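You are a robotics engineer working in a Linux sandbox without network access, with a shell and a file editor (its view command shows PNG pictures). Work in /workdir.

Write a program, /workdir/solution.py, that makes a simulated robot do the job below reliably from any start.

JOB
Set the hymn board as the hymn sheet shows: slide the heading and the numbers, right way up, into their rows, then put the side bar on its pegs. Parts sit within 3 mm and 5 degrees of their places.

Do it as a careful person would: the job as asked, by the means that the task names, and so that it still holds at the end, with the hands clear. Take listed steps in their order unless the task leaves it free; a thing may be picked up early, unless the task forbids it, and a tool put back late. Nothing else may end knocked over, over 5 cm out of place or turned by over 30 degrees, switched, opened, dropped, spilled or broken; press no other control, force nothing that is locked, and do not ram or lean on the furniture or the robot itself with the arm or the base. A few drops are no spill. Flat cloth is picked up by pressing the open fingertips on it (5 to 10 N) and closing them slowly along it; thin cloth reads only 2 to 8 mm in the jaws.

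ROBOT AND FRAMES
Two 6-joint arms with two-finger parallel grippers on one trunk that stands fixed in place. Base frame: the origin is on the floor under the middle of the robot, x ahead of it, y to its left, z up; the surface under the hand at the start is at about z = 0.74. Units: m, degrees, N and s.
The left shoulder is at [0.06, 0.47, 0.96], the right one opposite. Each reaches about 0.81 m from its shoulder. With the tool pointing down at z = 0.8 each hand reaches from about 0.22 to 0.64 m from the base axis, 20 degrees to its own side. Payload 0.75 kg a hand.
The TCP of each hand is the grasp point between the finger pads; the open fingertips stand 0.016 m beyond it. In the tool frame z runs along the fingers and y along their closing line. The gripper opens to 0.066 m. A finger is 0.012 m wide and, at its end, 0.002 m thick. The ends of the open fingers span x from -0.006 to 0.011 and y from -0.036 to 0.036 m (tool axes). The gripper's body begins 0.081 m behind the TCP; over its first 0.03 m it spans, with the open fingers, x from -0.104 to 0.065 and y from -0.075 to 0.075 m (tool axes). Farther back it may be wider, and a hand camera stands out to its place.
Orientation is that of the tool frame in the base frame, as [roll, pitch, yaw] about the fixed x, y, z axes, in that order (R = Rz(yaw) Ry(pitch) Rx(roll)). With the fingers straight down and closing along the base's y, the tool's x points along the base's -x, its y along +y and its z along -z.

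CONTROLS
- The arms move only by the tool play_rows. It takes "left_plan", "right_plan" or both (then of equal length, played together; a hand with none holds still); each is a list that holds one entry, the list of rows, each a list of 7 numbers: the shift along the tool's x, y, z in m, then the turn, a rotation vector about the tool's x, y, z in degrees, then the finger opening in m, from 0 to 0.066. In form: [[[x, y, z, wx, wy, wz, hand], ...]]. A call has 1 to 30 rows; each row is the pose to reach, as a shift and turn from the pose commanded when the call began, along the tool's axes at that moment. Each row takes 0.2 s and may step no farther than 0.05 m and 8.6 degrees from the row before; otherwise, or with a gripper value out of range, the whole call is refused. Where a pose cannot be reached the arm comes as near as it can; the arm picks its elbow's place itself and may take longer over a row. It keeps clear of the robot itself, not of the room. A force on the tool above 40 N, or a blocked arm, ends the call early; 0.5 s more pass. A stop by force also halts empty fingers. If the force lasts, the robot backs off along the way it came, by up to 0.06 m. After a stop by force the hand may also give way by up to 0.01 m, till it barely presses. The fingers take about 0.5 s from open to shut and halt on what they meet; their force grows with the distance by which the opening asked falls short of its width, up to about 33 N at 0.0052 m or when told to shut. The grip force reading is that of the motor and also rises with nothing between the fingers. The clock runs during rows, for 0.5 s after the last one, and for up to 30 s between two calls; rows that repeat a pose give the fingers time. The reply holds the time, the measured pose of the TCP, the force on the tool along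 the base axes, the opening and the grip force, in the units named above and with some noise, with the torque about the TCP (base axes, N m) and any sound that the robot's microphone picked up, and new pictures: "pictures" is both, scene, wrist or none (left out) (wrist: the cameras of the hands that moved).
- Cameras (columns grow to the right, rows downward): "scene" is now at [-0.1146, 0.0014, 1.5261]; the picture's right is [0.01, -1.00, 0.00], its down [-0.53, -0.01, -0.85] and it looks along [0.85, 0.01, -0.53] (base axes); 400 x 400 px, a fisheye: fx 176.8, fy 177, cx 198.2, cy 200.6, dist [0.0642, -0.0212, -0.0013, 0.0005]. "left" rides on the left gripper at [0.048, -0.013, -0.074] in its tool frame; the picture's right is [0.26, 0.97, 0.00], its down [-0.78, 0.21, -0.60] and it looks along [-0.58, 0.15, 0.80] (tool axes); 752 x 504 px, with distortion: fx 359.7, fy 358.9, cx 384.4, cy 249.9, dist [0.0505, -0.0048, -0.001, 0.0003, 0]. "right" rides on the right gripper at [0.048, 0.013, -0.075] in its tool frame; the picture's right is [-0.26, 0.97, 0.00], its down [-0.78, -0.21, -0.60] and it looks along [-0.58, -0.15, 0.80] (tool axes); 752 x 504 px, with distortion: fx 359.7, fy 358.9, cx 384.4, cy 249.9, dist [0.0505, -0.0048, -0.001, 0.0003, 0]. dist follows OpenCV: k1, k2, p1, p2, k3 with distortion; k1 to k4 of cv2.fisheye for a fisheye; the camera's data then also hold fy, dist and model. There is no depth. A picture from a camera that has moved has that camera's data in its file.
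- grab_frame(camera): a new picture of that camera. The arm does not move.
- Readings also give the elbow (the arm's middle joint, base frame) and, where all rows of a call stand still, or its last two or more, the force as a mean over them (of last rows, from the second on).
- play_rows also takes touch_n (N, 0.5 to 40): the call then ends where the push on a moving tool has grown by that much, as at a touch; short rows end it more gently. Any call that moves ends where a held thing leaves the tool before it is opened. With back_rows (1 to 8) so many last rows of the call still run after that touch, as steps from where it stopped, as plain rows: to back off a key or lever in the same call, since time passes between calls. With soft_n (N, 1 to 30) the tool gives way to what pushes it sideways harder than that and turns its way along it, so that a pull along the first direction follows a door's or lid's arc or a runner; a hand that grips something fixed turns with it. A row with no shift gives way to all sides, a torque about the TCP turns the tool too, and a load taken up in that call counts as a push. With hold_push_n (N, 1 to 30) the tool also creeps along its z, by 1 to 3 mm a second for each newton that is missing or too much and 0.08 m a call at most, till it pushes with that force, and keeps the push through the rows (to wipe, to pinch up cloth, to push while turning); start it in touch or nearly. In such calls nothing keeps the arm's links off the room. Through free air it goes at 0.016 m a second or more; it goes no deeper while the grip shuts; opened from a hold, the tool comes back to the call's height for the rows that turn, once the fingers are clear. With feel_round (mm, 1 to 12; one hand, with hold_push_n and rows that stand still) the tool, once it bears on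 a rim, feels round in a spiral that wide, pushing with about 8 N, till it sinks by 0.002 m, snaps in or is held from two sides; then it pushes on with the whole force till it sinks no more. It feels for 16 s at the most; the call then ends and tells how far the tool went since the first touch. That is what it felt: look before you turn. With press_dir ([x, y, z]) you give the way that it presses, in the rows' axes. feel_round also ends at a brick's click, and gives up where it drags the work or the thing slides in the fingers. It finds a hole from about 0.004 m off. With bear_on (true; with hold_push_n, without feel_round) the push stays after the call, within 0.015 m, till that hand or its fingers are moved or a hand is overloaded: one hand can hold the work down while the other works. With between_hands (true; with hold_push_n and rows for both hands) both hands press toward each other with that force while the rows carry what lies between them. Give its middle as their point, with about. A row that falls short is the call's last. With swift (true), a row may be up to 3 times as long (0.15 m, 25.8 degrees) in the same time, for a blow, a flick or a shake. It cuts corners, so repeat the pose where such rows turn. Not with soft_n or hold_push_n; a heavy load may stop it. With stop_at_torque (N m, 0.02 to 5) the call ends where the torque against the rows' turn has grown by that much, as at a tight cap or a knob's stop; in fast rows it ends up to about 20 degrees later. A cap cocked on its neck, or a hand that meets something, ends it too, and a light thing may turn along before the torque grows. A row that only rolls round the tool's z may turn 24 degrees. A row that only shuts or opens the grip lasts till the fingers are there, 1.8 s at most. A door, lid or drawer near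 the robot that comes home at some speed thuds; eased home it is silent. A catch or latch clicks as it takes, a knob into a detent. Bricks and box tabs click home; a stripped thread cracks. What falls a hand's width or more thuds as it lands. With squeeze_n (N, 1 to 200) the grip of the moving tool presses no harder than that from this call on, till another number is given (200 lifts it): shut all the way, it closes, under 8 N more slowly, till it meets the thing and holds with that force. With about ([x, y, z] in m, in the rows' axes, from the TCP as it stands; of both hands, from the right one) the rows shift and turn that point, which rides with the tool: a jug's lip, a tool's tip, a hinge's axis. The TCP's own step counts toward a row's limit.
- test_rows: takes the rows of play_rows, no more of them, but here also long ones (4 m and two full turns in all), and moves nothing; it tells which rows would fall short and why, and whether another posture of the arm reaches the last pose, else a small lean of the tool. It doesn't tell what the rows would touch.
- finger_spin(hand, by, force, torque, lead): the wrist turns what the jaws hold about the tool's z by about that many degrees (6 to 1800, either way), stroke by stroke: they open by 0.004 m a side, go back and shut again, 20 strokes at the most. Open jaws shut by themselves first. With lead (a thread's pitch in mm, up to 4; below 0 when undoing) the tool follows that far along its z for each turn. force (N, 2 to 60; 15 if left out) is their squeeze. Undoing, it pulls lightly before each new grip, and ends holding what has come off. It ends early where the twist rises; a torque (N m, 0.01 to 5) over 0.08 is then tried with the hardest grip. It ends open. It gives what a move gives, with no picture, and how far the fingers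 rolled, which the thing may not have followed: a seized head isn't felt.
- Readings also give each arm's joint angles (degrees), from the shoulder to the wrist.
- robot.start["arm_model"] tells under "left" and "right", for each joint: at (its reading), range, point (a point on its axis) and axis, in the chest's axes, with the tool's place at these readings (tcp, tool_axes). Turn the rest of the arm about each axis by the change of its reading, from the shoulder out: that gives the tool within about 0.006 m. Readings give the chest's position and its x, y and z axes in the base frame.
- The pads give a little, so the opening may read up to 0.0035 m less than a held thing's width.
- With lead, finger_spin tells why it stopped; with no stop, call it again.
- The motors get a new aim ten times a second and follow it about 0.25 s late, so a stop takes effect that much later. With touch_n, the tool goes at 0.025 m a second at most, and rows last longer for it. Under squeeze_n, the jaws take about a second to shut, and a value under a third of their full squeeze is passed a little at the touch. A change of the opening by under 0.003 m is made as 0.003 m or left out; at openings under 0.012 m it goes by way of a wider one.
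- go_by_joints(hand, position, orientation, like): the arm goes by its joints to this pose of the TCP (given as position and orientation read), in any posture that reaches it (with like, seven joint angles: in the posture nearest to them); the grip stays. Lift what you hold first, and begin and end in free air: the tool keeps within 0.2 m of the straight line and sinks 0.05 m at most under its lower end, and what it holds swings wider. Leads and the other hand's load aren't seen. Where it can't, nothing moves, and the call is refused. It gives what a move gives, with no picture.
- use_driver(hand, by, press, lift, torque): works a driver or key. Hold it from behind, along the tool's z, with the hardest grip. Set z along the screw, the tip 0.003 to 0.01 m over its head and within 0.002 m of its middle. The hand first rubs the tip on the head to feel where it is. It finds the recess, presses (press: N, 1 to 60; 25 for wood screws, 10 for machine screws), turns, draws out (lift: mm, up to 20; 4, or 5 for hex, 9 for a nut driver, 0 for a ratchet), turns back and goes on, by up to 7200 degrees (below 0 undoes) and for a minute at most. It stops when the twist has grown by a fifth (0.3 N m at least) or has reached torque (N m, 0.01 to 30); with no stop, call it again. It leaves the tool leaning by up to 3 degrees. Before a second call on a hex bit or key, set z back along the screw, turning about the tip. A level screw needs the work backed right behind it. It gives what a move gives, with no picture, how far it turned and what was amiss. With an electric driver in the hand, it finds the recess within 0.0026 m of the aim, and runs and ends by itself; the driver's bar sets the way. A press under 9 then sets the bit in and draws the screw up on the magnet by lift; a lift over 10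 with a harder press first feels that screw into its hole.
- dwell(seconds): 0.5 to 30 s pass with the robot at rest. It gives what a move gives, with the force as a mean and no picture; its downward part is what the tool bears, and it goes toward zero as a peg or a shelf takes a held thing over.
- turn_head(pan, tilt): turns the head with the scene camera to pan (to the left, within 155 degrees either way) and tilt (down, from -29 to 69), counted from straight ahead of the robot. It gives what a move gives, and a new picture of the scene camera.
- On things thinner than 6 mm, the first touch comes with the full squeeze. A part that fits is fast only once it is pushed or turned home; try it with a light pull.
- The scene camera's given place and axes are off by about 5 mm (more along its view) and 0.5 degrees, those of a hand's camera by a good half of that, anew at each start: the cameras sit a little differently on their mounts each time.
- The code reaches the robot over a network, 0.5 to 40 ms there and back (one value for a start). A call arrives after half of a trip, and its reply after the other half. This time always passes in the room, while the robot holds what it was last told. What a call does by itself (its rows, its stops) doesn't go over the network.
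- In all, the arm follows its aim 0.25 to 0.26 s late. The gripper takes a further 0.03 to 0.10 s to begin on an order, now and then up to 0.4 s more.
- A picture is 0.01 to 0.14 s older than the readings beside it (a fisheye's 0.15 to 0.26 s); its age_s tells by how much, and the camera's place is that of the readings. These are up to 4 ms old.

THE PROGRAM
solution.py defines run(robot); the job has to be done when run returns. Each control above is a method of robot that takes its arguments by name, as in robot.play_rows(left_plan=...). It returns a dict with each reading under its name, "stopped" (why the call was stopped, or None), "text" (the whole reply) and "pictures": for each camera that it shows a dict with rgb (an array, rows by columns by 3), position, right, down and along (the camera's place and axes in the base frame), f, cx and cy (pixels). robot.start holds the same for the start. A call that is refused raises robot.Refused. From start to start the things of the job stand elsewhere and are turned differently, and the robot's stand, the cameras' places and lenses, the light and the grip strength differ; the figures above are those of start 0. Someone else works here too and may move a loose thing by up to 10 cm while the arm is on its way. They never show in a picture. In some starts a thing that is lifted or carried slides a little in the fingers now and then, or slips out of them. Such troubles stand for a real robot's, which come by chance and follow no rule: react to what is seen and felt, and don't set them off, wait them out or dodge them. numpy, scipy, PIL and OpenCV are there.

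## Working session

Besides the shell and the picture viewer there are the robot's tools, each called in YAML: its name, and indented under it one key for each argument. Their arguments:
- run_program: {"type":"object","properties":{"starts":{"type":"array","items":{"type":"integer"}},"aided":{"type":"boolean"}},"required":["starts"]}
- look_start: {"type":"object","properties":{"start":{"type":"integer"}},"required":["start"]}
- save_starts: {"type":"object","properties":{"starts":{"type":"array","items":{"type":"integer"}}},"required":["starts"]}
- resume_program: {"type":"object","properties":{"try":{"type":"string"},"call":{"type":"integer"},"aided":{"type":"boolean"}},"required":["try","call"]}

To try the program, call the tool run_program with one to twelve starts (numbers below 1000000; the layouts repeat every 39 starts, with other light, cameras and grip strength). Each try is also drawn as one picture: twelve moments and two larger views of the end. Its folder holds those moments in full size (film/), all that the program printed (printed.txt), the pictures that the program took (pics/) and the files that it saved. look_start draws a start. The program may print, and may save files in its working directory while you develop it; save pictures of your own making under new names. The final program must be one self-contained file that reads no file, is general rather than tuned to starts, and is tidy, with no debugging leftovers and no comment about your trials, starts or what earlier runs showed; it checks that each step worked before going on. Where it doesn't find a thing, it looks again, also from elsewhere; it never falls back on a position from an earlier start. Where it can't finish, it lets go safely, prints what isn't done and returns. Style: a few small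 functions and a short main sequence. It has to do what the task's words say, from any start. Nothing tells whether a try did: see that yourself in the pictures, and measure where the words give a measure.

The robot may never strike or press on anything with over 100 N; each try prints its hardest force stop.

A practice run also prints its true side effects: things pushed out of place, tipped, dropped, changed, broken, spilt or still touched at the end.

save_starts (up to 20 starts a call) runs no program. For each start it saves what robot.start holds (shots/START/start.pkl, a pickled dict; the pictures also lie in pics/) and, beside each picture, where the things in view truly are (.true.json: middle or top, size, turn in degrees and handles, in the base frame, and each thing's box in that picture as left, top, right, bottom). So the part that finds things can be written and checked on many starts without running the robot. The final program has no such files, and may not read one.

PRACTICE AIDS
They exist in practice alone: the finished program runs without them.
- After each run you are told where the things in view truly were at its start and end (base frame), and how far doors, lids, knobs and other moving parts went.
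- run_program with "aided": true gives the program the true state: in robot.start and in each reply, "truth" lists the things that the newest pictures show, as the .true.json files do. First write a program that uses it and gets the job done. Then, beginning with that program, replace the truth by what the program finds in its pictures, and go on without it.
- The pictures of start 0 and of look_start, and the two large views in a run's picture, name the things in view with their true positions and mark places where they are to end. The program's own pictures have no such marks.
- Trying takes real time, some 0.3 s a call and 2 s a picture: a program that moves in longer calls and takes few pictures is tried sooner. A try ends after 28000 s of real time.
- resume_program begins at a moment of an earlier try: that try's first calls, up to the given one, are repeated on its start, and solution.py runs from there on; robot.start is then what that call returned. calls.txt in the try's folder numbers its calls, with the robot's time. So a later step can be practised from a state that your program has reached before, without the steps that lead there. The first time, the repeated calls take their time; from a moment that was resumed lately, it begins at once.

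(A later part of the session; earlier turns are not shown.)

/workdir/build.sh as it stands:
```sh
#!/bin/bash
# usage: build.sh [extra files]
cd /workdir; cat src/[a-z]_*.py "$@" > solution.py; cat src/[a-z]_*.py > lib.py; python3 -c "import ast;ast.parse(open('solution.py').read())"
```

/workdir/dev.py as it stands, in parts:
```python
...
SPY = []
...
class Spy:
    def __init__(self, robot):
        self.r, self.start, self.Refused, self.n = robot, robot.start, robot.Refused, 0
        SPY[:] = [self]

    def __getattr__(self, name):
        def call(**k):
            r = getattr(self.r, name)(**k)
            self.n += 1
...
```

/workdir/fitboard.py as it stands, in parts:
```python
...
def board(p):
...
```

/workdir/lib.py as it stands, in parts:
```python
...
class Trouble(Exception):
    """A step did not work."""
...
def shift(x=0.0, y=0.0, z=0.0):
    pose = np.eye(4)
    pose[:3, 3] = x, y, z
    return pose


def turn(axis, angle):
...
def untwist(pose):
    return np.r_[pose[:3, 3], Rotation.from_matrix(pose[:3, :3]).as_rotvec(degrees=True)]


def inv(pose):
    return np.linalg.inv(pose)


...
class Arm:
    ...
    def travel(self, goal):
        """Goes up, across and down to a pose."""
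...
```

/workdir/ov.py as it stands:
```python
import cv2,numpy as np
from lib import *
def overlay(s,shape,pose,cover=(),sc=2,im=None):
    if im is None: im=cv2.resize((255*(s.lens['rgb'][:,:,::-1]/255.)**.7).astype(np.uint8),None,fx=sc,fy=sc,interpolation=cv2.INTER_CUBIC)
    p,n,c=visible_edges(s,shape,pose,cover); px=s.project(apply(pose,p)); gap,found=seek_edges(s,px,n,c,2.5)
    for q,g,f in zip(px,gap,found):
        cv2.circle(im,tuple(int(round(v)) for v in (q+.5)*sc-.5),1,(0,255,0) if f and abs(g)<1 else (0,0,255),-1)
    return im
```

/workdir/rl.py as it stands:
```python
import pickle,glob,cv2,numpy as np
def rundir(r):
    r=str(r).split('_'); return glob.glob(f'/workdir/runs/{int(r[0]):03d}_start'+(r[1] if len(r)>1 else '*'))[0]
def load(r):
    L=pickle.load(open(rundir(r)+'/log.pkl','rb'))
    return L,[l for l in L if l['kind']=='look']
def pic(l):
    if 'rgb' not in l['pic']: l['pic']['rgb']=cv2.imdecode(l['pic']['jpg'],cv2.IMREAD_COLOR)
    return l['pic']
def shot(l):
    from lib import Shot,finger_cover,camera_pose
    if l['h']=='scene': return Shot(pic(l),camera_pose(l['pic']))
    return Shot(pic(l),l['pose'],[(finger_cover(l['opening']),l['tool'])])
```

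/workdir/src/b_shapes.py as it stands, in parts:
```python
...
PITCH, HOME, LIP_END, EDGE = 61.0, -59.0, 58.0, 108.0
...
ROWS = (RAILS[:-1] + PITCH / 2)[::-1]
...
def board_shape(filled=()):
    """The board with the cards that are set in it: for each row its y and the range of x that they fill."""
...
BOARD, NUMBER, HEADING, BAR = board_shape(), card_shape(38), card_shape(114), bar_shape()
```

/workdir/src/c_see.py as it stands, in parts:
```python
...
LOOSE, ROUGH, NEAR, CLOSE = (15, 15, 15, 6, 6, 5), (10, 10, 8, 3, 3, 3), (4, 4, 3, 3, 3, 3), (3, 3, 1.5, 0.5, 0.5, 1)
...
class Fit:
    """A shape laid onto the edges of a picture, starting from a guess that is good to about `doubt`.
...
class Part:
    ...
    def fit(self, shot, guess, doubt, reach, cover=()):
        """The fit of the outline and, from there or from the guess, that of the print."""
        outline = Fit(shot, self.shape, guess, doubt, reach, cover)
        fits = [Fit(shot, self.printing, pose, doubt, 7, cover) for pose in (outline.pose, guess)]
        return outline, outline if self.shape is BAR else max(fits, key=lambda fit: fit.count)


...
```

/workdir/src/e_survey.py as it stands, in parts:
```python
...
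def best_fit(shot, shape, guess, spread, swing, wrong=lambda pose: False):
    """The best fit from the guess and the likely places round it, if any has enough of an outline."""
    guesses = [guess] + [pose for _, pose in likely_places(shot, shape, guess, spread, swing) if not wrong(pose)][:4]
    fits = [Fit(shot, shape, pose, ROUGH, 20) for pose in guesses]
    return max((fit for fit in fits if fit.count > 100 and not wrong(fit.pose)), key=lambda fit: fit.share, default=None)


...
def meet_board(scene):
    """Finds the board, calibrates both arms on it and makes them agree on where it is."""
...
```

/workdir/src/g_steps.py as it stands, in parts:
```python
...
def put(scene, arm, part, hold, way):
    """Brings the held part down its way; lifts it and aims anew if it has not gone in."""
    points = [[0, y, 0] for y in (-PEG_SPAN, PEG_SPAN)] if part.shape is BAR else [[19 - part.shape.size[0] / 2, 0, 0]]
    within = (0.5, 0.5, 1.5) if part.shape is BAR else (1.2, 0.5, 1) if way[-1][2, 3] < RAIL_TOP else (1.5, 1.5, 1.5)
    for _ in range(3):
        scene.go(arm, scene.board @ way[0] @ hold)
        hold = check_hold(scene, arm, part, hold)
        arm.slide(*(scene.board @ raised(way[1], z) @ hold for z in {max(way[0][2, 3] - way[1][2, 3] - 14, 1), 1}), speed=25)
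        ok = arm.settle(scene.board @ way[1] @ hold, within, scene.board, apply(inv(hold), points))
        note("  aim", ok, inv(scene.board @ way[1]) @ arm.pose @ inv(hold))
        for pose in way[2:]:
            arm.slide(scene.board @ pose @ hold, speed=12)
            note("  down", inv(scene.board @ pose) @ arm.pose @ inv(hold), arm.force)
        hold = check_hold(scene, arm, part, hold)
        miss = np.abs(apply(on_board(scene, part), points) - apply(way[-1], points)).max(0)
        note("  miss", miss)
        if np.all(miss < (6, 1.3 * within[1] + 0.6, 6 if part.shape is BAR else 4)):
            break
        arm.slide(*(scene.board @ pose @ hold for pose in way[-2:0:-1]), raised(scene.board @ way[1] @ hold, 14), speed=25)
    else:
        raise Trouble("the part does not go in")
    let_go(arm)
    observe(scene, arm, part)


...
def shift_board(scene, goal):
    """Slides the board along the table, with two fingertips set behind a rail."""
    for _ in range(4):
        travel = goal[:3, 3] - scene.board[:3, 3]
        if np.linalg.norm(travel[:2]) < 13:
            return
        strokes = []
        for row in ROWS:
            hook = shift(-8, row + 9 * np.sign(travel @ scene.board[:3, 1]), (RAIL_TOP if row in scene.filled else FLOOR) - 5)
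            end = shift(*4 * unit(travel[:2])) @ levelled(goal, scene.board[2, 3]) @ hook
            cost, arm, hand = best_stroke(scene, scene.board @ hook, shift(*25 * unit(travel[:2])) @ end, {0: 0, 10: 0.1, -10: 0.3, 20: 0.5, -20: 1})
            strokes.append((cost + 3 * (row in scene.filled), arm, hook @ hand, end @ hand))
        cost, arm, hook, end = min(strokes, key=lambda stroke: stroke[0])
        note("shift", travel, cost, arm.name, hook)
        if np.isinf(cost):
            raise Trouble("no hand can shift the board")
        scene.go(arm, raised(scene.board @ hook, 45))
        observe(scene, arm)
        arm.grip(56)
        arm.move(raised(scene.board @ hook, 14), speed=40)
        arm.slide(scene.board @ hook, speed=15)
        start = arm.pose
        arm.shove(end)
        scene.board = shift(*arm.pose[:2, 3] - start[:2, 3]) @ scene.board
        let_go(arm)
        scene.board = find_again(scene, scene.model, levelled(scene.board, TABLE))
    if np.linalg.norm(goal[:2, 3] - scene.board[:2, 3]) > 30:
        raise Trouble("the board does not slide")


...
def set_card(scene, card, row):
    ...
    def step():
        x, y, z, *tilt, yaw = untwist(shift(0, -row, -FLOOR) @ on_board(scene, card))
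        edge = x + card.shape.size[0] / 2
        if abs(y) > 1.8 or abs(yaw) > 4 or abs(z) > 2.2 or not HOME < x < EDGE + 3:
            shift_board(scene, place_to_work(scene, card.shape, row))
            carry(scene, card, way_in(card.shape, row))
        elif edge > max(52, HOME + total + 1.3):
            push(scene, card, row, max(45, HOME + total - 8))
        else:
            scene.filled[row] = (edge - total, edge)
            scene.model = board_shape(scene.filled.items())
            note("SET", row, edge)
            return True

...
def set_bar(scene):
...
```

```bash
cd /workdir && cat > t13.py <<'E'
from ov import *
from rl import *
np.set_printoptions(suppress=True,precision=2,linewidth=200)
L,P=load('22'); B=shift(445,58.7,739.4)@turn('z',-96.9)
s=shot(P[236]); f=Fit(s,BAR,B@shift(33,-53,37),NEAR,18); hold=inv(f.pose)@P[236]['tool']
a=overlay(s,BAR,f.pose,sc=2)[:,380:1180]
s=shot(P[237]); g=P[237]['tool']@inv(hold)
for d,r in ((NEAR,18),(NEAR,6),((.1,.1,.1,.05,.05,.05),3)):
    f=Fit(s,BAR,g,d,r); print(f.share,untwist(inv(g)@f.pose))
b=overlay(s,BAR,g,sc=2)[:,380:1180]
cv2.imwrite('v/a.png',np.hstack([a,b]))
E
python3 t13.py
```

```text
0.7081339712918661 [ 1.08 -3.13  2.47  0.04  0.25  0.08]
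0.8792270531400966 [-0.15  0.69 -0.42  0.39 -0.07 -0.02]
0.782608695652174 [-0.07  0.04  0.01  0.03 -0.01  0.03]
```

View /workdir/v/a.png

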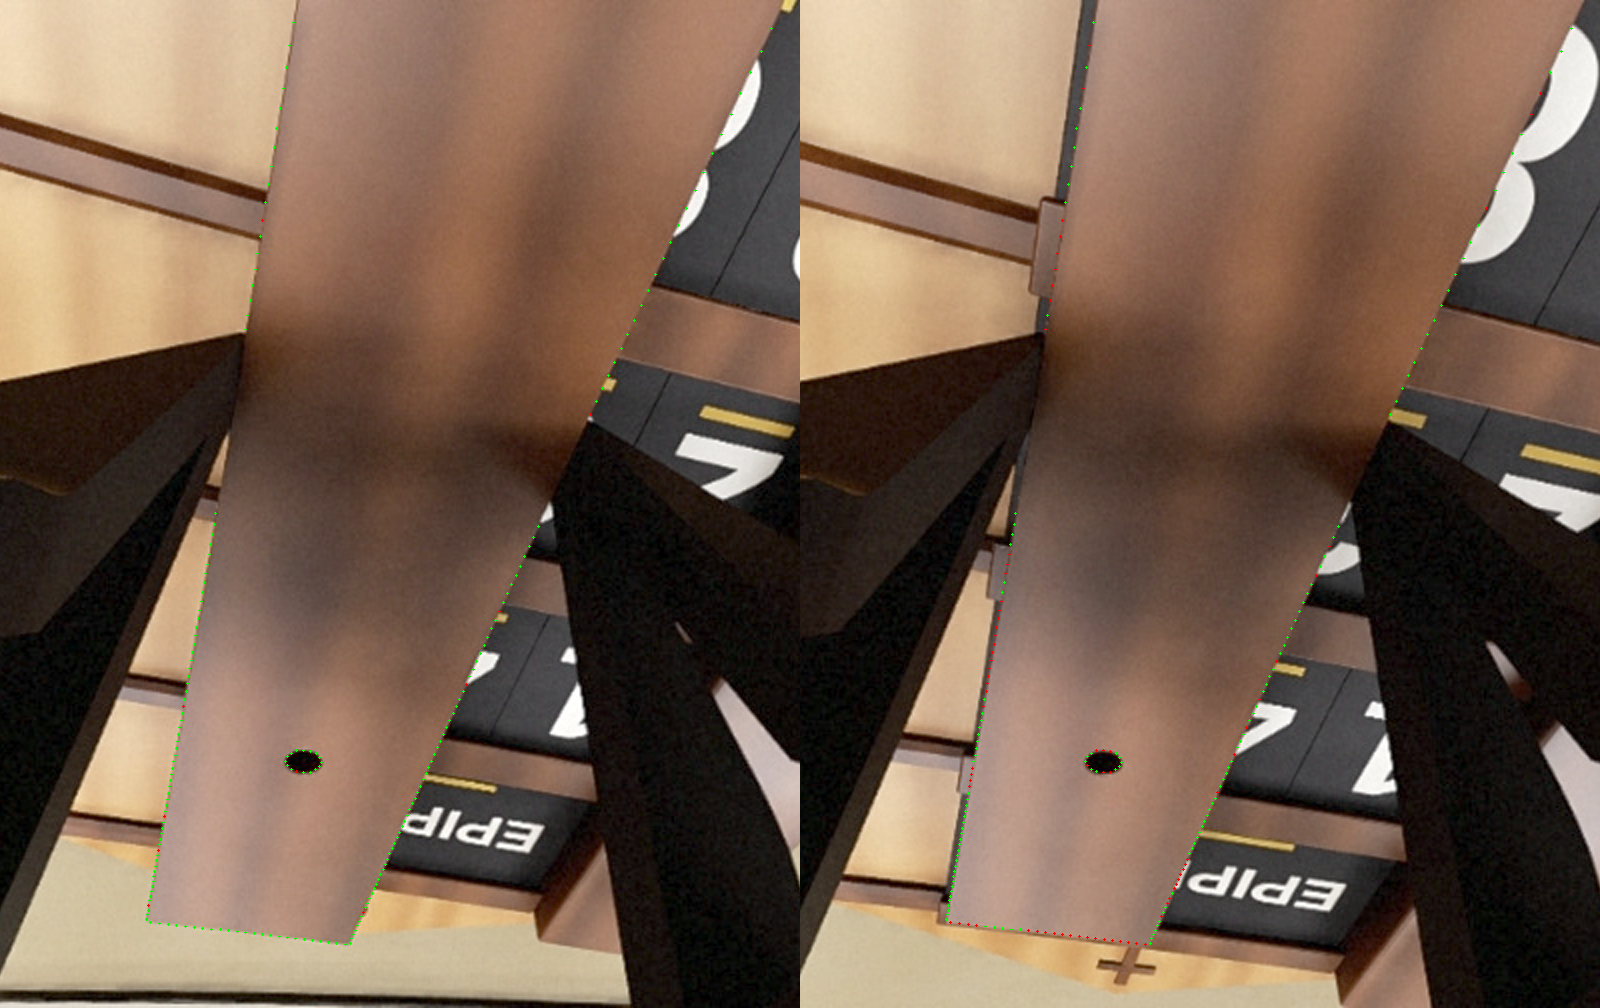

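```bash
cd /workdir && python3 - <<'E'
def sub(p,a,b):
    s=open(p).read(); assert s.count(a)==1,(p,a,s.count(a)); open(p,'w').write(s.replace(a,b))
sub('src/c_see.py',"return outline, outline if self.shape is BAR else max(fits, key=lambda fit: fit.count)","return outline, max(fits, key=lambda fit: fit.count)")
sub('src/e_survey.py',"""    return max((fit for fit in fits if fit.count > 100 and not wrong(fit.pose)), key=lambda fit: fit.share, default=None)""",
"""    fits = [fit for fit in fits if fit.count > 100 and not wrong(fit.pose)]
    return max(fits, key=lambda fit: fit.share * fit.count, default=None)""")
sub('src/g_steps.py',"max(52, HOME + total + 1.3)","max(52, HOME + total + 2.4)")
sub('src/g_steps.py',"6 if part.shape is BAR else 4))","6))")
sub('src/g_steps.py',"""        if np.linalg.norm(travel[:2]) < 13:
            return""","""        if abs(travel @ scene.board[:3, 1]) < 13:
            return""")
sub('src/g_steps.py',"""    if np.linalg.norm(goal[:2, 3] - scene.board[:2, 3]) > 30:
        raise Trouble("the board does not slide")""","""    if abs((goal - scene.board)[:3, 3] @ scene.board[:3, 1]) > 30:
        raise Trouble("the board does not slide")""")
sub('dev.py',"""        SPY[:] = [self]
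""","""        SPY[:] = [self]
        if 'left' not in robot.start.get('pictures', {}) or 'right' not in robot.start['pictures']:
            self.start = dict(robot.dwell(seconds=0.5))
            self.start['pictures'] = {h: robot.grab_frame(camera=h)['pictures'][h] for h in ('left', 'right')}
""")
E
cat > dev_bar.py <<'E'


def set_hymn_board(scene):
    meet_board(scene)
    scene.filled = {row: (-58, 56) for row in ROWS}
    scene.model = board_shape(scene.filled.items())
    set_bar(scene)
E
./build.sh dev.py dev_bar.py; sed -n 766,776p runs/022*/calls.txt | cut -c1-200
```

```text
766 1360.5 s play_rows
767 1361.8 s play_rows
768 1363.3 s play_rows
769 1365.7 s play_rows
770 1365.7 s grab_frame
771 1372.7 s play_rows
772 1373.7 s turn_head
773 1374.7 s dwell
774 1374.7 s grab_frame
775 1380.4 s play_rows
776 1380.4 s grab_frame
```

resume_program:
  try: "022_start0"
  call: 771

```text
start 0: the program ran to its end; ended at 1647 s after 88 calls; force stops 0; side effects: none; picture: runs/023_start0/film.png
truly, at the start (base frame, m): hymn board middle [0.448, 0.061, 0.754], turned -98.0 degrees; side bar middle [0.406, 0.461, 0.747], turned 85.0 degrees; number card middle [0.377, 0.265, 0.754], turned -87.0 degrees; number card middle [0.459, 0.333, 0.754], turned -91.0 degrees; number card middle [0.459, 0.265, 0.754], turned -91.0 degrees; number card middle [0.295, 0.333, 0.754], turned -92.0 degrees; number card middle [0.541, 0.333, 0.754], turned -89.0 degrees; number card middle [0.353, -0.191, 0.754], turned -91.0 degrees; number card middle [0.295, 0.265, 0.754], turned -90.0 degrees; number card middle [0.435, -0.19, 0.754], turned -88.0 degrees; number card middle [0.377, 0.333, 0.754], turned -90.0 degrees; number card middle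 [0.541, 0.265, 0.754], turned -91.0 degrees; number card middle [0.352, -0.123, 0.754], turned -89.0 degrees; number card middle [0.434, -0.122, 0.754], turned -87.0 degrees; heading card middle [0.541, -0.154, 0.754], turned -88.0 degrees; card rest middle [0.476, -0.155, 0.746], turned -89.0 degrees
truly, at the end (base frame, m): hymn board middle [0.441, 0.059, 0.754], turned -98.0 degrees; side bar middle [0.406, 0.461, 0.747], turned 85.0 degrees; number card middle [0.299, 0.079, 0.754], turned -98.0 degrees; number card middle [0.294, 0.042, 0.754], turned -98.0 degrees; number card middle [0.475, 0.017, 0.754], turned -98.0 degrees; number card middle [0.354, 0.033, 0.754], turned -98.0 degrees; number card middle [0.42, 0.063, 0.754], turned -98.0 degrees; number card middle [0.304, 0.117, 0.754], turned -98.0 degrees; number card middle [0.365, 0.109, 0.754], turned -98.0 degrees; number card middle [0.359, 0.071, 0.754], turned -98.0 degrees; number card middle [0.426, 0.1, 0.754], turned -98.0 degrees; number card middle [0.415, 0.025, 0.754], turned -98.0 degrees; number card middle [0.485, 0.092, 0.754], turned -98.0 degrees; number card middle [0.481, 0.054, 0.754], turned -98.0 degrees; heading card middle [0.541, 0.045, 0.754], turned -98.0 degrees; brass keeper middle [0.297, -0.465, 0.748], turned -98.0 degrees
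.8 740. -5.4 1.8 -96.2]
29/9 calib left 185 -30 tips 0.92 [-6.35 2.88 6.14 -0.01 0.03 -0.18] board 0.33 219 [430.5 -45.1 739.5 0.3 0.5 -96.4]
31/10 calib left 140 0 tips 0.98 [-6.35 2.89 6.17 0. 0.04 -0.18] board 0.21 161 [418.1 -45.7 746. -2.1 0.6 -96.7]
34/11 calib left -100 30 tips 0.93 [-6.35 2.9 6.19 -0.01 0.02 -0.17] board 0.21 101 [434.5 23.3 737.1 -3.5 2. -96.7]
the left hand does not see the board
38/12 calib left 0 20 tips 0.60 [-3.66 0.46 0.38 -0.03 -0.02 -0.02] board 0.20 119 [430.2 -51.6 740.4 1.6 0.2 -96.2]
40/13 calib left 40 0 tips 0.91 [-6.34 2.9 6.15 -0.01 -0.01 -0.17] board 0.18 110 [429.5 -47.6 738.6 -2.3 -1.8 -96.9]
42/14 calib left 150 -20 tips 0.95 [-6.37 2.87 6.21 0. 0.03 -0.19] board 0.19 174 [497.8 -56.3 731. 1.2 -2.5 -96.4]
44/15 calib left 80 -5 tips 1.00 [-6.34 2.89 6.14 0. 0. -0.17] board 0.25 131 [429.3 -48.5 737.2 -1.7 -3.7 -97. ]
46/16 calib left -20 30 tips 0.87 [-6.32 2.94 6.19 0.03 0.04 -0.11] board 0.29 134 [430.4 -49.7 746.1 2. -1.5 -96.4]
50/17 calib left -80 15 tips 0.88 [-6.33 2.89 6.19 -0.01 0.01 -0.16] board 0.31 137 [482.6 -58.1 739.3 2.2 0.2 -97.9]
53/18 calib left 115 -25 tips 0.96 [-6.35 2.89 6.16 -0.01 0.02 -0.17] board 0.20 142 [487.1 -48.7 736. -2.1 -1.9 -90.4]
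55/19 calib left 185 -30 tips 0.90 [-6.34 2.88 6.12 -0.02 0.05 -0.18] board 0.24 156 [488.4 -56.5 740.6 -0. -1.8 -97.4]
57/20 calib left 140 0 tips 0.95 [-6.35 2.87 6.19 -0.03 0.06 -0.21] board 0.19 157 [494.8 -57.3 731.1 3.3 -3.1 -97. ]
60/21 calib left -100 30 tips 0.97 [-6.35 2.89 6.19 -0.01 0.02 -0.18] board
the left hand does not see the board
64/22 calib left 0 20 tips 0.97 [-6.36 2.88 6.22 0. 0.01 -0.17] board
66/23 calib left 40 0 tips 0.94 [-6.35 2.88 6.19 -0. 0.02 -0.18] board
68/24 calib left 150 -20 tips 0.97 [-6.33 2.92 6.16 -0.01 0.03 -0.14] board 0.16 153 [507.1 239.5 743.5 1.6 -0.4 76.5]
70/25 calib left 80 -5 tips 1.00 [-6.34 2.89 6.17 -0.02 0.04 -0.18] board
73/26 calib left -80 15 tips 1.00 [-6.34 2.88 6.16 -0.02 0.02 -0.19] board
76/27 calib left 115 -25 tips 0.92 [-6.34 2.92 6.16 0.02 0.04 -0.14] board 0.19 141 [390.5 237.2 740. -2.4 3. 90.6]
78/28 calib left 185 -30 tips 0.99 [-6.35 2.89 6.16 -0.02 0.03 -0.16] board 0.13 101 [433.3 221.3 740.7 -2.5 -2.1 85.1]
80/29 calib left 140 0 tips 0.95 [-6.34 2.92 6.18 -0.01 0.03 -0.14] board 0.14 112 [467.4 252.1 741.9 2.7 3.4 83.1]
83/30 calib left -100 30 tips 1.00 [-6.34 2.88 6.13 -0.01 0.01 -0.18] board
the left hand does not see the board
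The job is not done: the board was not found
```

```bash
cd /workdir && cat > dev_bar.py <<'E'


def set_hymn_board(scene):
    global BOARD
    scene.filled = {row: (-58, 56) for row in ROWS}
    BOARD = scene.model = board_shape(scene.filled.items())
    meet_board(scene)
    set_bar(scene)
E
./build.sh dev.py dev_bar.py
```

```text
(no output)
```

resume_program:
  try: "022_start0"
  call: 771

```text
start 0: the program ran to its end; ended at 2095 s after 390 calls; force stops 0; side effects: none; picture: runs/024_start0/film.png
truly, at the start (base frame, m): hymn board middle [0.448, 0.061, 0.754], turned -98.0 degrees; side bar middle [0.406, 0.461, 0.747], turned 85.0 degrees; number card middle [0.377, 0.265, 0.754], turned -87.0 degrees; number card middle [0.459, 0.333, 0.754], turned -91.0 degrees; number card middle [0.459, 0.265, 0.754], turned -91.0 degrees; number card middle [0.295, 0.333, 0.754], turned -92.0 degrees; number card middle [0.541, 0.333, 0.754], turned -89.0 degrees; number card middle [0.353, -0.191, 0.754], turned -91.0 degrees; number card middle [0.295, 0.265, 0.754], turned -90.0 degrees; number card middle [0.435, -0.19, 0.754], turned -88.0 degrees; number card middle [0.377, 0.333, 0.754], turned -90.0 degrees; number card middle [0.541, 0.265, 0.754], turned -91.0 degrees; number card middle [0.352, -0.123, 0.754], turned -89.0 degrees; number card middle [0.434, -0.122, 0.754], turned -87.0 degrees; heading card middle [0.541, -0.154, 0.754], turned -88.0 degrees; card rest middle [0.476, -0.155, 0.746], turned -89.0 degrees
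truly, at the end (base frame, m): hymn board middle [0.44, 0.058, 0.754], turned -98.0 degrees; side bar middle [0.381, 0.031, 0.766], turned 82.0 degrees; number card middle [0.298, 0.078, 0.754], turned -98.0 degrees; number card middle [0.293, 0.04, 0.754], turned -98.0 degrees; number card middle [0.474, 0.015, 0.754], turned -98.0 degrees; number card middle [0.353, 0.032, 0.754], turned -98.0 degrees; number card middle [0.419, 0.061, 0.754], turned -98.0 degrees; number card middle [0.303, 0.116, 0.754], turned -98.0 degrees; number card middle [0.364, 0.107, 0.754], turned -98.0 degrees; number card middle [0.358, 0.07, 0.754], turned -98.0 degrees; number card middle [0.425, 0.099, 0.754], turned -98.0 degrees; number card middle [0.413, 0.023, 0.754], turned -98.0 degrees; number card middle [0.484, 0.09, 0.754], turned -98.0 degrees; number card middle [0.479, 0.053, 0.754], turned -98.0 degrees; heading card middle [0.539, 0.044, 0.754], turned -98.0 degrees; brass keeper middle [0.297, -0.465, 0.748], turned -98.0 degrees
  at True [-0.6 -0.1 0.2 -0.4 -0.2 0.2]
324/61   shut 48.60 [-0.7 0.1 0.2 -0.3 0. 0.2]
326/62   board 0.65 100 [444.3 57.8 739.4 -0.2 -0.1 -97.3] [-0.37 -0.14 -0.66 -0.18 -0.01 0.06]
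326/62   part 0.90 0.90 156 [ 27. -53.6 52.4 0.1 -0.9 0.4] [-0.95 -0.13 -0.5 -0.14 -0.26 0.02] [ 0.01 0.01 0.01 -0. -0. -0. ]
328/63   board 0.58 109 [444.1 57.6 739.6 -0.1 -0.2 -97.4] [ 0.25 -0.15 0.17 0.03 -0.11 -0.06]
328/63   part 0.91 0.88 152 [130.2 -21.3 54. 0.1 0.1 -0.1] [ 0.04 -0.22 -0.38 -0.12 0.07 -0.01] [ 0.01 0.02 0.01 0. -0.04 -0. ]
341/63   aim False [-1.3 -0.3 0.4 -0.2 -0. 0.2]
342/63   down [-2.3 1.4 13.4 0.6 0.1 0.8] [-7.5 -9.8 18.1]
343/64   board 0.43 48 [444.6 57.5 739.3 -0.2 0. -97.9] [ 0. 0.57 -0.32 -0.11 0.24 -0.54]
trying again: the board is not where it was
345/64 trouble
351/65 find [444.1 57.6 740. 0. 0. -97.4] 0.60 518 [443.3 56.7 741.6 0. 0.7 -97.3]
353/66 find [387.8 37.7 740. 0. 0. -96.7] 0.83 280 [388.8 38.6 766.5 2.2 -0.4 -97. ]
353/66 carry 49.00 1.00 right [ 90. -12. -0.] [ -0. -20.32] [ 83.5 -21.2 9. 0. 0. 0. ]
356/67   board 0.68 208 [444.1 57.3 739.3 -0.1 0.2 -97.4] [-0.68 0.63 -2.23 -0.17 -0.53 -0.09]
356/67   part 0.70 0.69 157 [ 28.2 -48.2 27.6 1.9 -0.3 0.1] [ 2.62 4.25 0.21 -0.43 0.19 -0.29] [-0.01 -0.37 0.01 0.11 0.05 -0.02]
359/67   at True [-0.7 0.4 -0.6 -0.1 0.3 -0.1]
360/67   shut 48.40 [-0.5 0.5 -1. -0. 0.2 0. ]
trying again: the right arm was stopped: stopped in row 3 (right hand): the held thing left the tool; the commanded pose is now the measured one
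362/67 trouble
368/68 find [444.1 57.3 740. 0. 0. -97.4] 0.51 436 [443.9 57. 740.3 -0. -0.5 -97.4]
370/69 find [444.1 57.3 740. 0. 0. -97.4] 0.55 512 [443.4 56.8 740.5 0.1 -0.5 -97.4]
374/70 find [1103.8 -134.8 740.  0.  0. -93. ]
374/70 find [1103.8 -134.8 740.  0.  0. -93. ]
374/70 find [852. -81. 740. 0. 0. 90.]
374/70 find [852. -81. 740. 0. 0. 90.]
376/71 find [452.9 59. 740. 0. 0. -99. ] 0.53 456 [443.6 57. 740.2 0. -0.4 -97.4]
378/72 find [452.9 59. 740. 0. 0. -99. ] 0.57 535 [443.3 56.5 740.4 0.1 -0.6 -97.4]
380/73 find [474. 57.9 740. 0. 0. -96. ] 0.53 478 [443.7 56.7 740.3 0.1 -0.4 -97.4]
382/74 find [474. 57.9 740. 0. 0. -96. ] 0.60 592 [443.5 56.5 740.4 0.2 -0.6 -97.4]
384/75 find [492. 57. 740. 0. 0. -90.] 0.58 549 [443.5 56.3 740.3 0.2 -0.4 -97.4]
386/76 find [492. 57. 740. 0. 0. -90.] 0.58 577 [443.3 55.9 740.4 0.2 -0.6 -97.3]
386/76 find [ 971.7 -424.1 740.  0.  0. 171. ]
386/76 find [ 971.7 -424.1 740.  0.  0. 171. ]
The job is not done: the board was not found
```

```bash
cd /workdir && grep -v -E "calib|solve" runs/024*/printed.txt | cut -c1-140 | sed -e 's/  */ /g' | head -120
```

```text
43/13 board [445.4 59.4 740. 0. 0. -97.3] [ 4.9 -4.3 0. 0. 0. -0.2]
49/15 find [413.8 457.1 740. 0. 0. 87. ] 0.92 351 [410.6 459.7 740.4 -0.1 0.5 85.5]
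49/15 carry 49.00 4.10 left [-90. -4. -0.] [ 0. 18.92] [ 30. -51.7 16.5 0. 0. 0. ]
52/16 part 0.95 0.96 222 [-392.7 -85.7 1. 0. -0.1 2.8] [ 0.01 -0.51 0.56 -0.09 0.38 0.05] [ 0. 0. -0.01 0. 0. 0. ]
55/16 at True [-0.4 -1.1 -0.2 -0.3 -0.1 -0.1]
56/16 shut 48.50 [-0.4 -0.3 -0.4 -0. -0.1 -0.1]
58/17 part 0.92 0.98 205 [-392.7 -87.3 34.9 0.1 -0.2 2.8] [-0.3 0.02 -0.38 0.35 -0.11 -0. ] [ 0.46 3.35 0.67 0.08 -2.34 -0.01]
60/18 board 0.54 155 [445.2 58.8 739.7 0.1 -0.2 -97.7] [ 0.62 -0.17 -0.29 0.06 -0.15 -0.45]
60/18 part 0.84 0.84 175 [ 28.7 -52.8 35.9 -0.6 0.5 0.6] [ 0.29 0.17 0.18 -0.15 0.06 0.06] [-0. -0. -0. 0. 0. -0.]
73/18 aim False [-0.4 0.3 0.6 0. -0.1 -0.1]
74/18 down [-0. 1.7 2.3 0. -0.1 -0.1] [-5. 7. 5.7]
75/19 board 0.55 146 [445.1 59.5 740.1 -0.1 -0. -97.6] [-0.76 -0.18 0.41 -0.15 0.15 0.16]
75/19 part 0.86 0.84 176 [ 30.7 -50.1 18.4 0.1 -0.2 -0.2] [ 0.15 -0.16 0.05 -0.1 0.09 0.07] [-0. 0. -0.01 0. 0.01 -0. ]
75/19 miss [1.03 1.64 2.06]
77/20 board 0.58 145 [444.8 59.2 739.6 0.1 -0.3 -97.6] [ 0.44 -0.3 -0.55 0.23 -0.28 -0.06]
77/20 part 0.85 0.86 181 [ 29.3 -50.9 34.8 -0.2 0.6 0.3] [-0.2 -0.23 -0.43 0.12 0.01 -0.06] [ 0. -0.02 0. 0. 0. -0. ]
90/20 aim False [ 0.5 0.5 -0.1 0.1 -0.3 0.1]
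91/20 down [ 3.3 3.5 4. 0.5 -0.6 0.1] [ 1.4 -1.9 1.7]
92/21 board 0.57 143 [444.7 60. 740.7 -0.2 -0.2 -97.7] [-0.85 -0.19 1.14 -0.35 0.08 -0.05]
92/21 part 0.89 0.89 186 [ 33.8 -48.1 19. 0.9 -0.7 0.1] [-0.3 -0.03 -0.12 0.05 -0.02 -0.04] [ 0. 0. 0.01 -0. -0. -0. ]
92/21 miss [4.03 3.62 3.95]
94/22 board 0.56 141 [444.8 59.1 739.9 0.1 -0.3 -97.6] [ 0.86 0.27 -0.81 0.34 -0.05 0.04]
94/22 part 0.83 0.82 168 [ 28.7 -53.1 35.6 -0.8 0.2 0.4] [ 0.47 -1.42 1.55 -0.41 0.02 0.22] [-0.12 0.29 -0.27 0.05 -0. -0.02]
102/22 aim True [ 0.1 0.1 -1. -0. -0.1 0.2]
103/22 down [ 0.2 1.2 3.6 0.3 -0.2 -0. ] [-9.5 11.7 6.7]
104/23 board 0.54 142 [445.3 59.5 740.3 -0.1 -0. -97.6] [-0.42 0.37 0.44 -0.24 0.23 -0. ]
104/23 part 0.86 0.86 179 [ 30.5 -50.4 19. -0. -0.6 -0. ] [-0.06 0.59 -0.61 -0.53 -0.12 -0.02] [ 0. -0.04 0.01 0. 0.02 -0. ]
104/23 miss [0.6 1.34 2.53]
trying again: the part does not go in
107/23 trouble
113/24 find [445.3 59.5 740. 0. 0. -97.6] 0.73 625 [444.9 58.6 740.2 -0. -0.4 -97.3]
115/25 find [410.1 459.8 740. 0. 0. -94.5] 0.95 358 [410.6 461.3 740.5 0. -0.4 -94.4]
115/25 carry 49.00 4.10 left [-90. -4. -0.] [ 0. 18.92] [ 30. -51.7 16.5 0. 0. 0. ]
118/26 part 0.96 0.97 224 [-394.9 -85.7 3.6 0.1 0.3 3. ] [ 0.19 -0.41 0.61 0.03 0.32 0.06] [-0. 0. 0.01 -0.01 -0.01 -0. ]
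122/26 at True [ 0.4 0.8 -0. 0.1 -0.1 -0. ]
123/26 shut 48.60 [ 0.6 0.3 -0. 0. -0.1 -0. ]
125/27 part 0.89 0.98 203 [-393.4 -88. 37.2 0.2 0.1 3. ] [ 0.78 -0.21 -0.68 0.35 -0.2 -0.05] [ 0.46 3.98 0.68 0.08 -2.27 -0.01]
127/28 board 0.54 132 [445.1 59.7 739.8 0.1 -0.4 -97.7] [-1.17 -0.01 -0.43 0.16 0.01 -0.33]
127/28 part 0.96 0.96 198 [ 31.2 -52.7 37.8 -0.2 0.1 0.4] [-0.41 -0.24 -0.33 0.01 -0.01 -0.01] [-0. 0.01 -0. -0. 0.01 -0. ]
140/28 aim True [-0.1 -0. -1.2 -0.1 0. -0.1]
141/28 down [-0.5 0. 2.3 -0.1 0. 0.3] [-0.3 2.6 6.4]
142/29 board 0.53 161 [445. 59.1 739.7 0.1 0.1 -97.6] [ 0.66 -0. -0.05 -0.07 0.48 0.01]
142/29 part 0.63 0.93 193 [ 28.3 -51.6 18.5 0.1 -0.1 0.3] [-0.39 0.15 -0.47 0.13 0.32 0.02] [ 1.22 -4.32 2.87 -0.26 0.21 0.11]
142/29 miss [2.2 0.13 2.21]
146/30 board 0.59 277 [444.5 58.5 740.1 0.1 -0.2 -97.4] [ 0.59 -0.42 0.39 -0. -0.26 0.21]
146/30 part 0.79 0.96 221 [ 27.9 -51.3 18. 0.1 0.3 0.1] [ 0.32 -0.08 0. -0.05 0.17 -0.02] [ 1.59 -3.18 4.85 0.66 -0.19 -0.19]
146/30 carry 49.00 1.00 right [ 90. -12. -0.] [ -0. -20.32] [ 83.5 -21.2 9. 0. 0. 0. ]
149/31 board 0.71 207 [445.3 59. 738.9 -0.1 -0. -97.2] [-0.53 0.79 -1.24 -0.16 0.14 0.22]
149/31 part 0.62 0.90 207 [ 28.3 -50.7 18.7 0.2 -0.4 0. ] [ 0.07 1.57 -0.42 -0.04 -0.57 0.14] [ 1.4 -0.19 4.51 1.82 0.47 -0.59]
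156/31 at True [-1.4 0.9 -0.2 -0.1 0.4 -0.2]
157/31 shut 48.50 [-1.3 1.1 -0.2 -0. 0.4 -0.2]
159/32 board 0.60 96 [445.2 59.6 739.5 -0.1 -0. -97.2] [-0.61 -0.17 0.58 -0.03 -0.01 0.03]
159/32 part 0.86 0.89 150 [ 28.8 -51.3 48.4 0.1 -1. 0. ] [-1.55 0.11 0.82 0.03 -0.1 -0.16] [ 0.04 0.04 0.09 0.04 -0.01 -0.02]
161/33 board 0.58 107 [445.4 59.2 739.5 -0.1 -0.1 -97.2] [ 0.32 0.25 0.06 0.04 -0.1 -0.05]
161/33 part 0.94 0.94 160 [128.6 -22.8 52. -0.1 -0.2 0. ] [ 0.05 -0.15 -0.74 0.04 0.17 -0.05] [ 0.03 0.05 0.04 -0. -0.14 0. ]
169/33 aim True [-0.3 -0.3 -0.1 0. 0.1 0. ]
170/33 down [-0.2 0.2 3. 0. 0. 0.1] [-1.7 -1.2 8.4]
171/34 board 0.38 31 [445.7 59.2 739.3 -0.3 -0.1 -97.8] [ 0. 0.3 -0.18 -0.19 0.01 -0.61]
trying again: the board is not where it was
173/34 trouble
179/35 find [445.4 59.2 740. 0. 0. -97.2] 0.56 483 [443.9 57.1 742.6 0. 1.6 -97.3]
181/36 find [445.4 59.2 740. 0. 0. -97.2] 0.61 576 [443.4 56.9 741.7 0.2 0.6 -97.2]
183/37 find [391.5 37.3 740. 0. 0. -97.2] 0.81 277 [390.3 37.4 760. 0.8 0.1 -97.2]
183/37 carry 49.00 1.00 right [ 90. -12. -0.] [ -0. -20.32] [ 83.5 -21.2 9. 0. 0. 0. ]
186/38 board 0.68 201 [444.6 58.1 739.6 -0.1 0.1 -97.3] [-1.35 1.05 -2.19 -0.21 -0.51 -0.13]
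186/38 part 0.71 0.90 209 [ 27.5 -50.4 18.8 0.2 -0.6 0.2] [ 0.12 0.78 -1.71 -0.64 -0.53 0.13] [ 1.6 4.09 5.54 0.91 0.25 -0.25]
200/38 at False [ 3.1 -1.7 -4.6 -0.5 -0.7 -0.1]
201/38 shut 48.80 [ 2.8 -1.6 -3.1 -0.5 -0.6 -0.1]
203/39 board 0.62 95 [444.7 58.3 739.4 -0.1 0. -97.2] [-0.25 0.04 -0.17 -0.04 -0.12 0.08]
203/39 part 0.87 0.86 141 [ 31.8 -50.6 52.4 0.2 -0.5 0.6] [ 2.41 -0.12 0.21 -0.03 0.24 0.22] [-0.01 -0.03 -0.03 -0. 0.03 0. ]
205/40 board 0.59 102 [444.8 58.2 739.5 -0.1 -0.1 -97.3] [ 0.11 0.15 0.1 -0.05 -0.15 -0.05]
205/40 part 0.87 0.88 144 [131.4 -22.4 54.2 0. 0. -0.1] [ 0.04 0.14 -0.53 -0.09 -0.11 0.01] [ 0.01 0.01 0.02 -0. -0.04 0. ]
218/40 aim False [-3. 1. 2. 0.1 0.7 0. ]
219/40 down [-1.1 1.1 12. 0.2 0.3 -0. ] [-5.2 -5.6 16.3]
220/41 board 0.45 43 [444.7 58.2 739.8 -0. -0. -97.3] [ 0. -0.06 0.26 0.11 0.13 -0.08]
220/41 part 0.91 0.92 147 [ 81.9 -20.7 20.2 -1. 1.5 -0.2] [-0.51 -0.77 -0.79 -1.14 1.36 -0.22] [ 0.05 0.06 0.07 0. -0.3 -0. ]
220/41 miss [ 1.83 0.55 12.8 ]
223/42 board 0.59 105 [444.6 58.4 739.6 -0.1 -0.1 -97.3] [-0.18 -0.18 -0.14 -0.04 -0.13 0.06]
223/42 part 0.88 0.88 141 [129.8 -20.6 56.9 -0.2 -1.3 -0. ] [ 0.03 -0.12 -0.4 -0.23 -1.3 0.16] [-0.04 -0.05 -0.04 0. 0.21 -0. ]
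228/42 aim True [ 0. -0.4 0.8 0. -0.4 -0.1]
229/42 down [ 0.3 0.9 3.2 -0. -0.2 -0. ] [-3.3 -3.7 6.8]
230/43 board 0.45 31 [444.7 58.4 739.6 -0.1 -0. -97.3] [ 0. 0.09 -0.03 -0.04 0.12 -0.02]
trying again: the board is not where it was
232/43 trouble
238/44 find [444.6 58.4 740. 0. 0. -97.3] 0.60 516 [443.5 56.7 741.9 0.1 0.8 -97.2]
240/45 find [444.6 58.4 740. 0. 0. -97.3] 0.70 663 [443.7 56.7 740.8 0.1 -0.2 -97.2]
242/46 find [391.1 37.2 740. 0. 0. -97.1] 0.83 281 [389.4 37.9 765.6 2.2 -0.6 -96.8]
242/46 carry 49.00 1.00 right [ 90. -12. -0.] [ -0. -20.32] [ 83.5 -21.2 9. 0. 0. 0. ]
245/47 board 0.69 206 [444.7 57.5 740. 0.1 -0.1 -97.3] [-0.83 0.89 -0.81 -0.04 0.07 -0.06]
245/47 part 0.70 0.72 167 [ 26.3 -51.9 20.7 0.8 -0.6 0.7] [-0.22 0.2 -4.93 -1.27 -0.07 0.27] [ 2.29 2.94 5.46 1.2 0.63 -0.65]
251/47 at True [-0.8 0. -0.6 -0.4 0.1 0. ]
252/47 shut 48.60 [ 0. 0. -0.6 -0.4 -0.2 0. ]
254/48 board 0.64 100 [444.4 58. 739.4 -0.1 -0.2 -97.2] [-0.54 -0.29 -0.65 -0.19 -0.03 0.08]
254/48 part 0.91 0.92 160 [ 27.4 -53. 52.7 0.2 -1.3 0.5] [ 0.09 -0.62 -2.1 -0.7 -0.78 -0.16] [ 0. -0.01 0.01 0.02 0.04 -0. ]
256/49 board 0.67 133 [444.5 57.9 739.3 -0.1 -0.3 -97.3] [ 0.12 0.04 -0.06 0.02 -0.11 -0.1 ]
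256/49 part 0.94 0.94 163 [126.7 -19.3 57.4 -0.3 -0.2 0.3] [-0.1 -0.48 -0.78 -0.12 -0.06 0.03] [ 0.01 0.01 0.02 0.01 -0.01 -0. ]
269/49 aim True [ 0.2 -0.2 -0.5 -0.1 0.1 0. ]
270/49 down [ 0.3 0.2 3.5 0.1 0.1 -0.2] [-3.6 -6.6 8.1]
271/50 board 0.43 36 [444.8 57.9 740.8 -0.4 -0.2 -98.1] [ 0. 0.36 1.48 -0.32 0.12 -0.79]
trying again: the board is not where it was
273/50 trouble
279/51 find [444.5 57.9 740. 0. 0. -97.3] 0.57 489 [443.7 56.7 742.1 0. 1. -97.3]
281/52 find [444.5 57.9 740. 0. 0. -97.3] 0.63 599 [443.9 55.9 741.5 0.2 -0.5 -97.3]
283/53 find [389.8 38. 740. 0. 0. -96.6] 0.77 264 [386.8 36.8 760.3 1.2 0. -96.7]
283/53 carry 49.00 1.00 right [ 90. -12. -0.] [ -0. -20.32] [ 83.5 -21.2 9. 0. 0. 0. ]
286/54 board 0.70 203 [444.5 57.3 740.4 0.1 -0.1 -97.3] [-1.45 0.37 -1.11 -0.08 0.35 0.03]
286/54 part 0.77 0.92 213 [ 27.7 -53.3 18.3 0.1 -0.3 0.8] [ 0.01 1.18 -1.67 -1.01 -0.51 0.16] [ 1.75 0.26 5.72 2.15 0.57 -0.68]
295/54 at True [-0.4 0.7 0.5 0.1 0.3 -0.3]
296/54 shut 48.60 [ 0.6 0.6 1.6 -0.1 0.1 -0. ]
298/55 board 0.62 100 [444.5 58. 739.6 -0.1 -0.1 -97.2] [-0.75 -0.07 -0.85 -0.22 0.03 0.07]
298/55 part 0.92 0.91 156 [ 29. -53.4 54.7 0.2 -0.3 0.8] [ 0.54 0.08 1.03 -0.24 -0.11 0.19] [ 0.01 -0. 0.01 0.01 -0.03 -0. ]
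300/56 board 0.73 141 [444.5 57.7 739.4 -0.1 -0.2 -97.3] [ 0.31 -0. -0.19 -0. -0.13 -0.08]
300/56 part 0.90 0.91 157 [130.1 -16.9 53.9 -0.3 -0.2 0.2] [-0.08 -0. -0.33 -0.12 -0.07 -0.02] [-0. -0.01 0. 0.01 -0. 0. ]
302/56 aim True [-0.1 -0.4 -0.8 -0.2 -0. -0. ]
303/56 down [-0.5 0.1 3.1 -0.1 -0.1 0. ] [-1.8 -2.4 6. ]
304/57 board 0.42 35 [444.4 57.7 739.6 -0.2 -0.1 -97.4] [ 0. -0.08 0.23 -0.03 0.12 -0.09]
trying again: the board is not where it was
306/57 trouble
312/58 find [444.5 57.7 740. 0. 0. -97.3] 0.57 493 [443.4 56.5 741.9 0.1 1. -97.3]
314/59 find [444.5 57.7 740. 0. 0. -97.3] 0.66 632 [443.1 56.2 741.1 0.1 0. -97.3]
```

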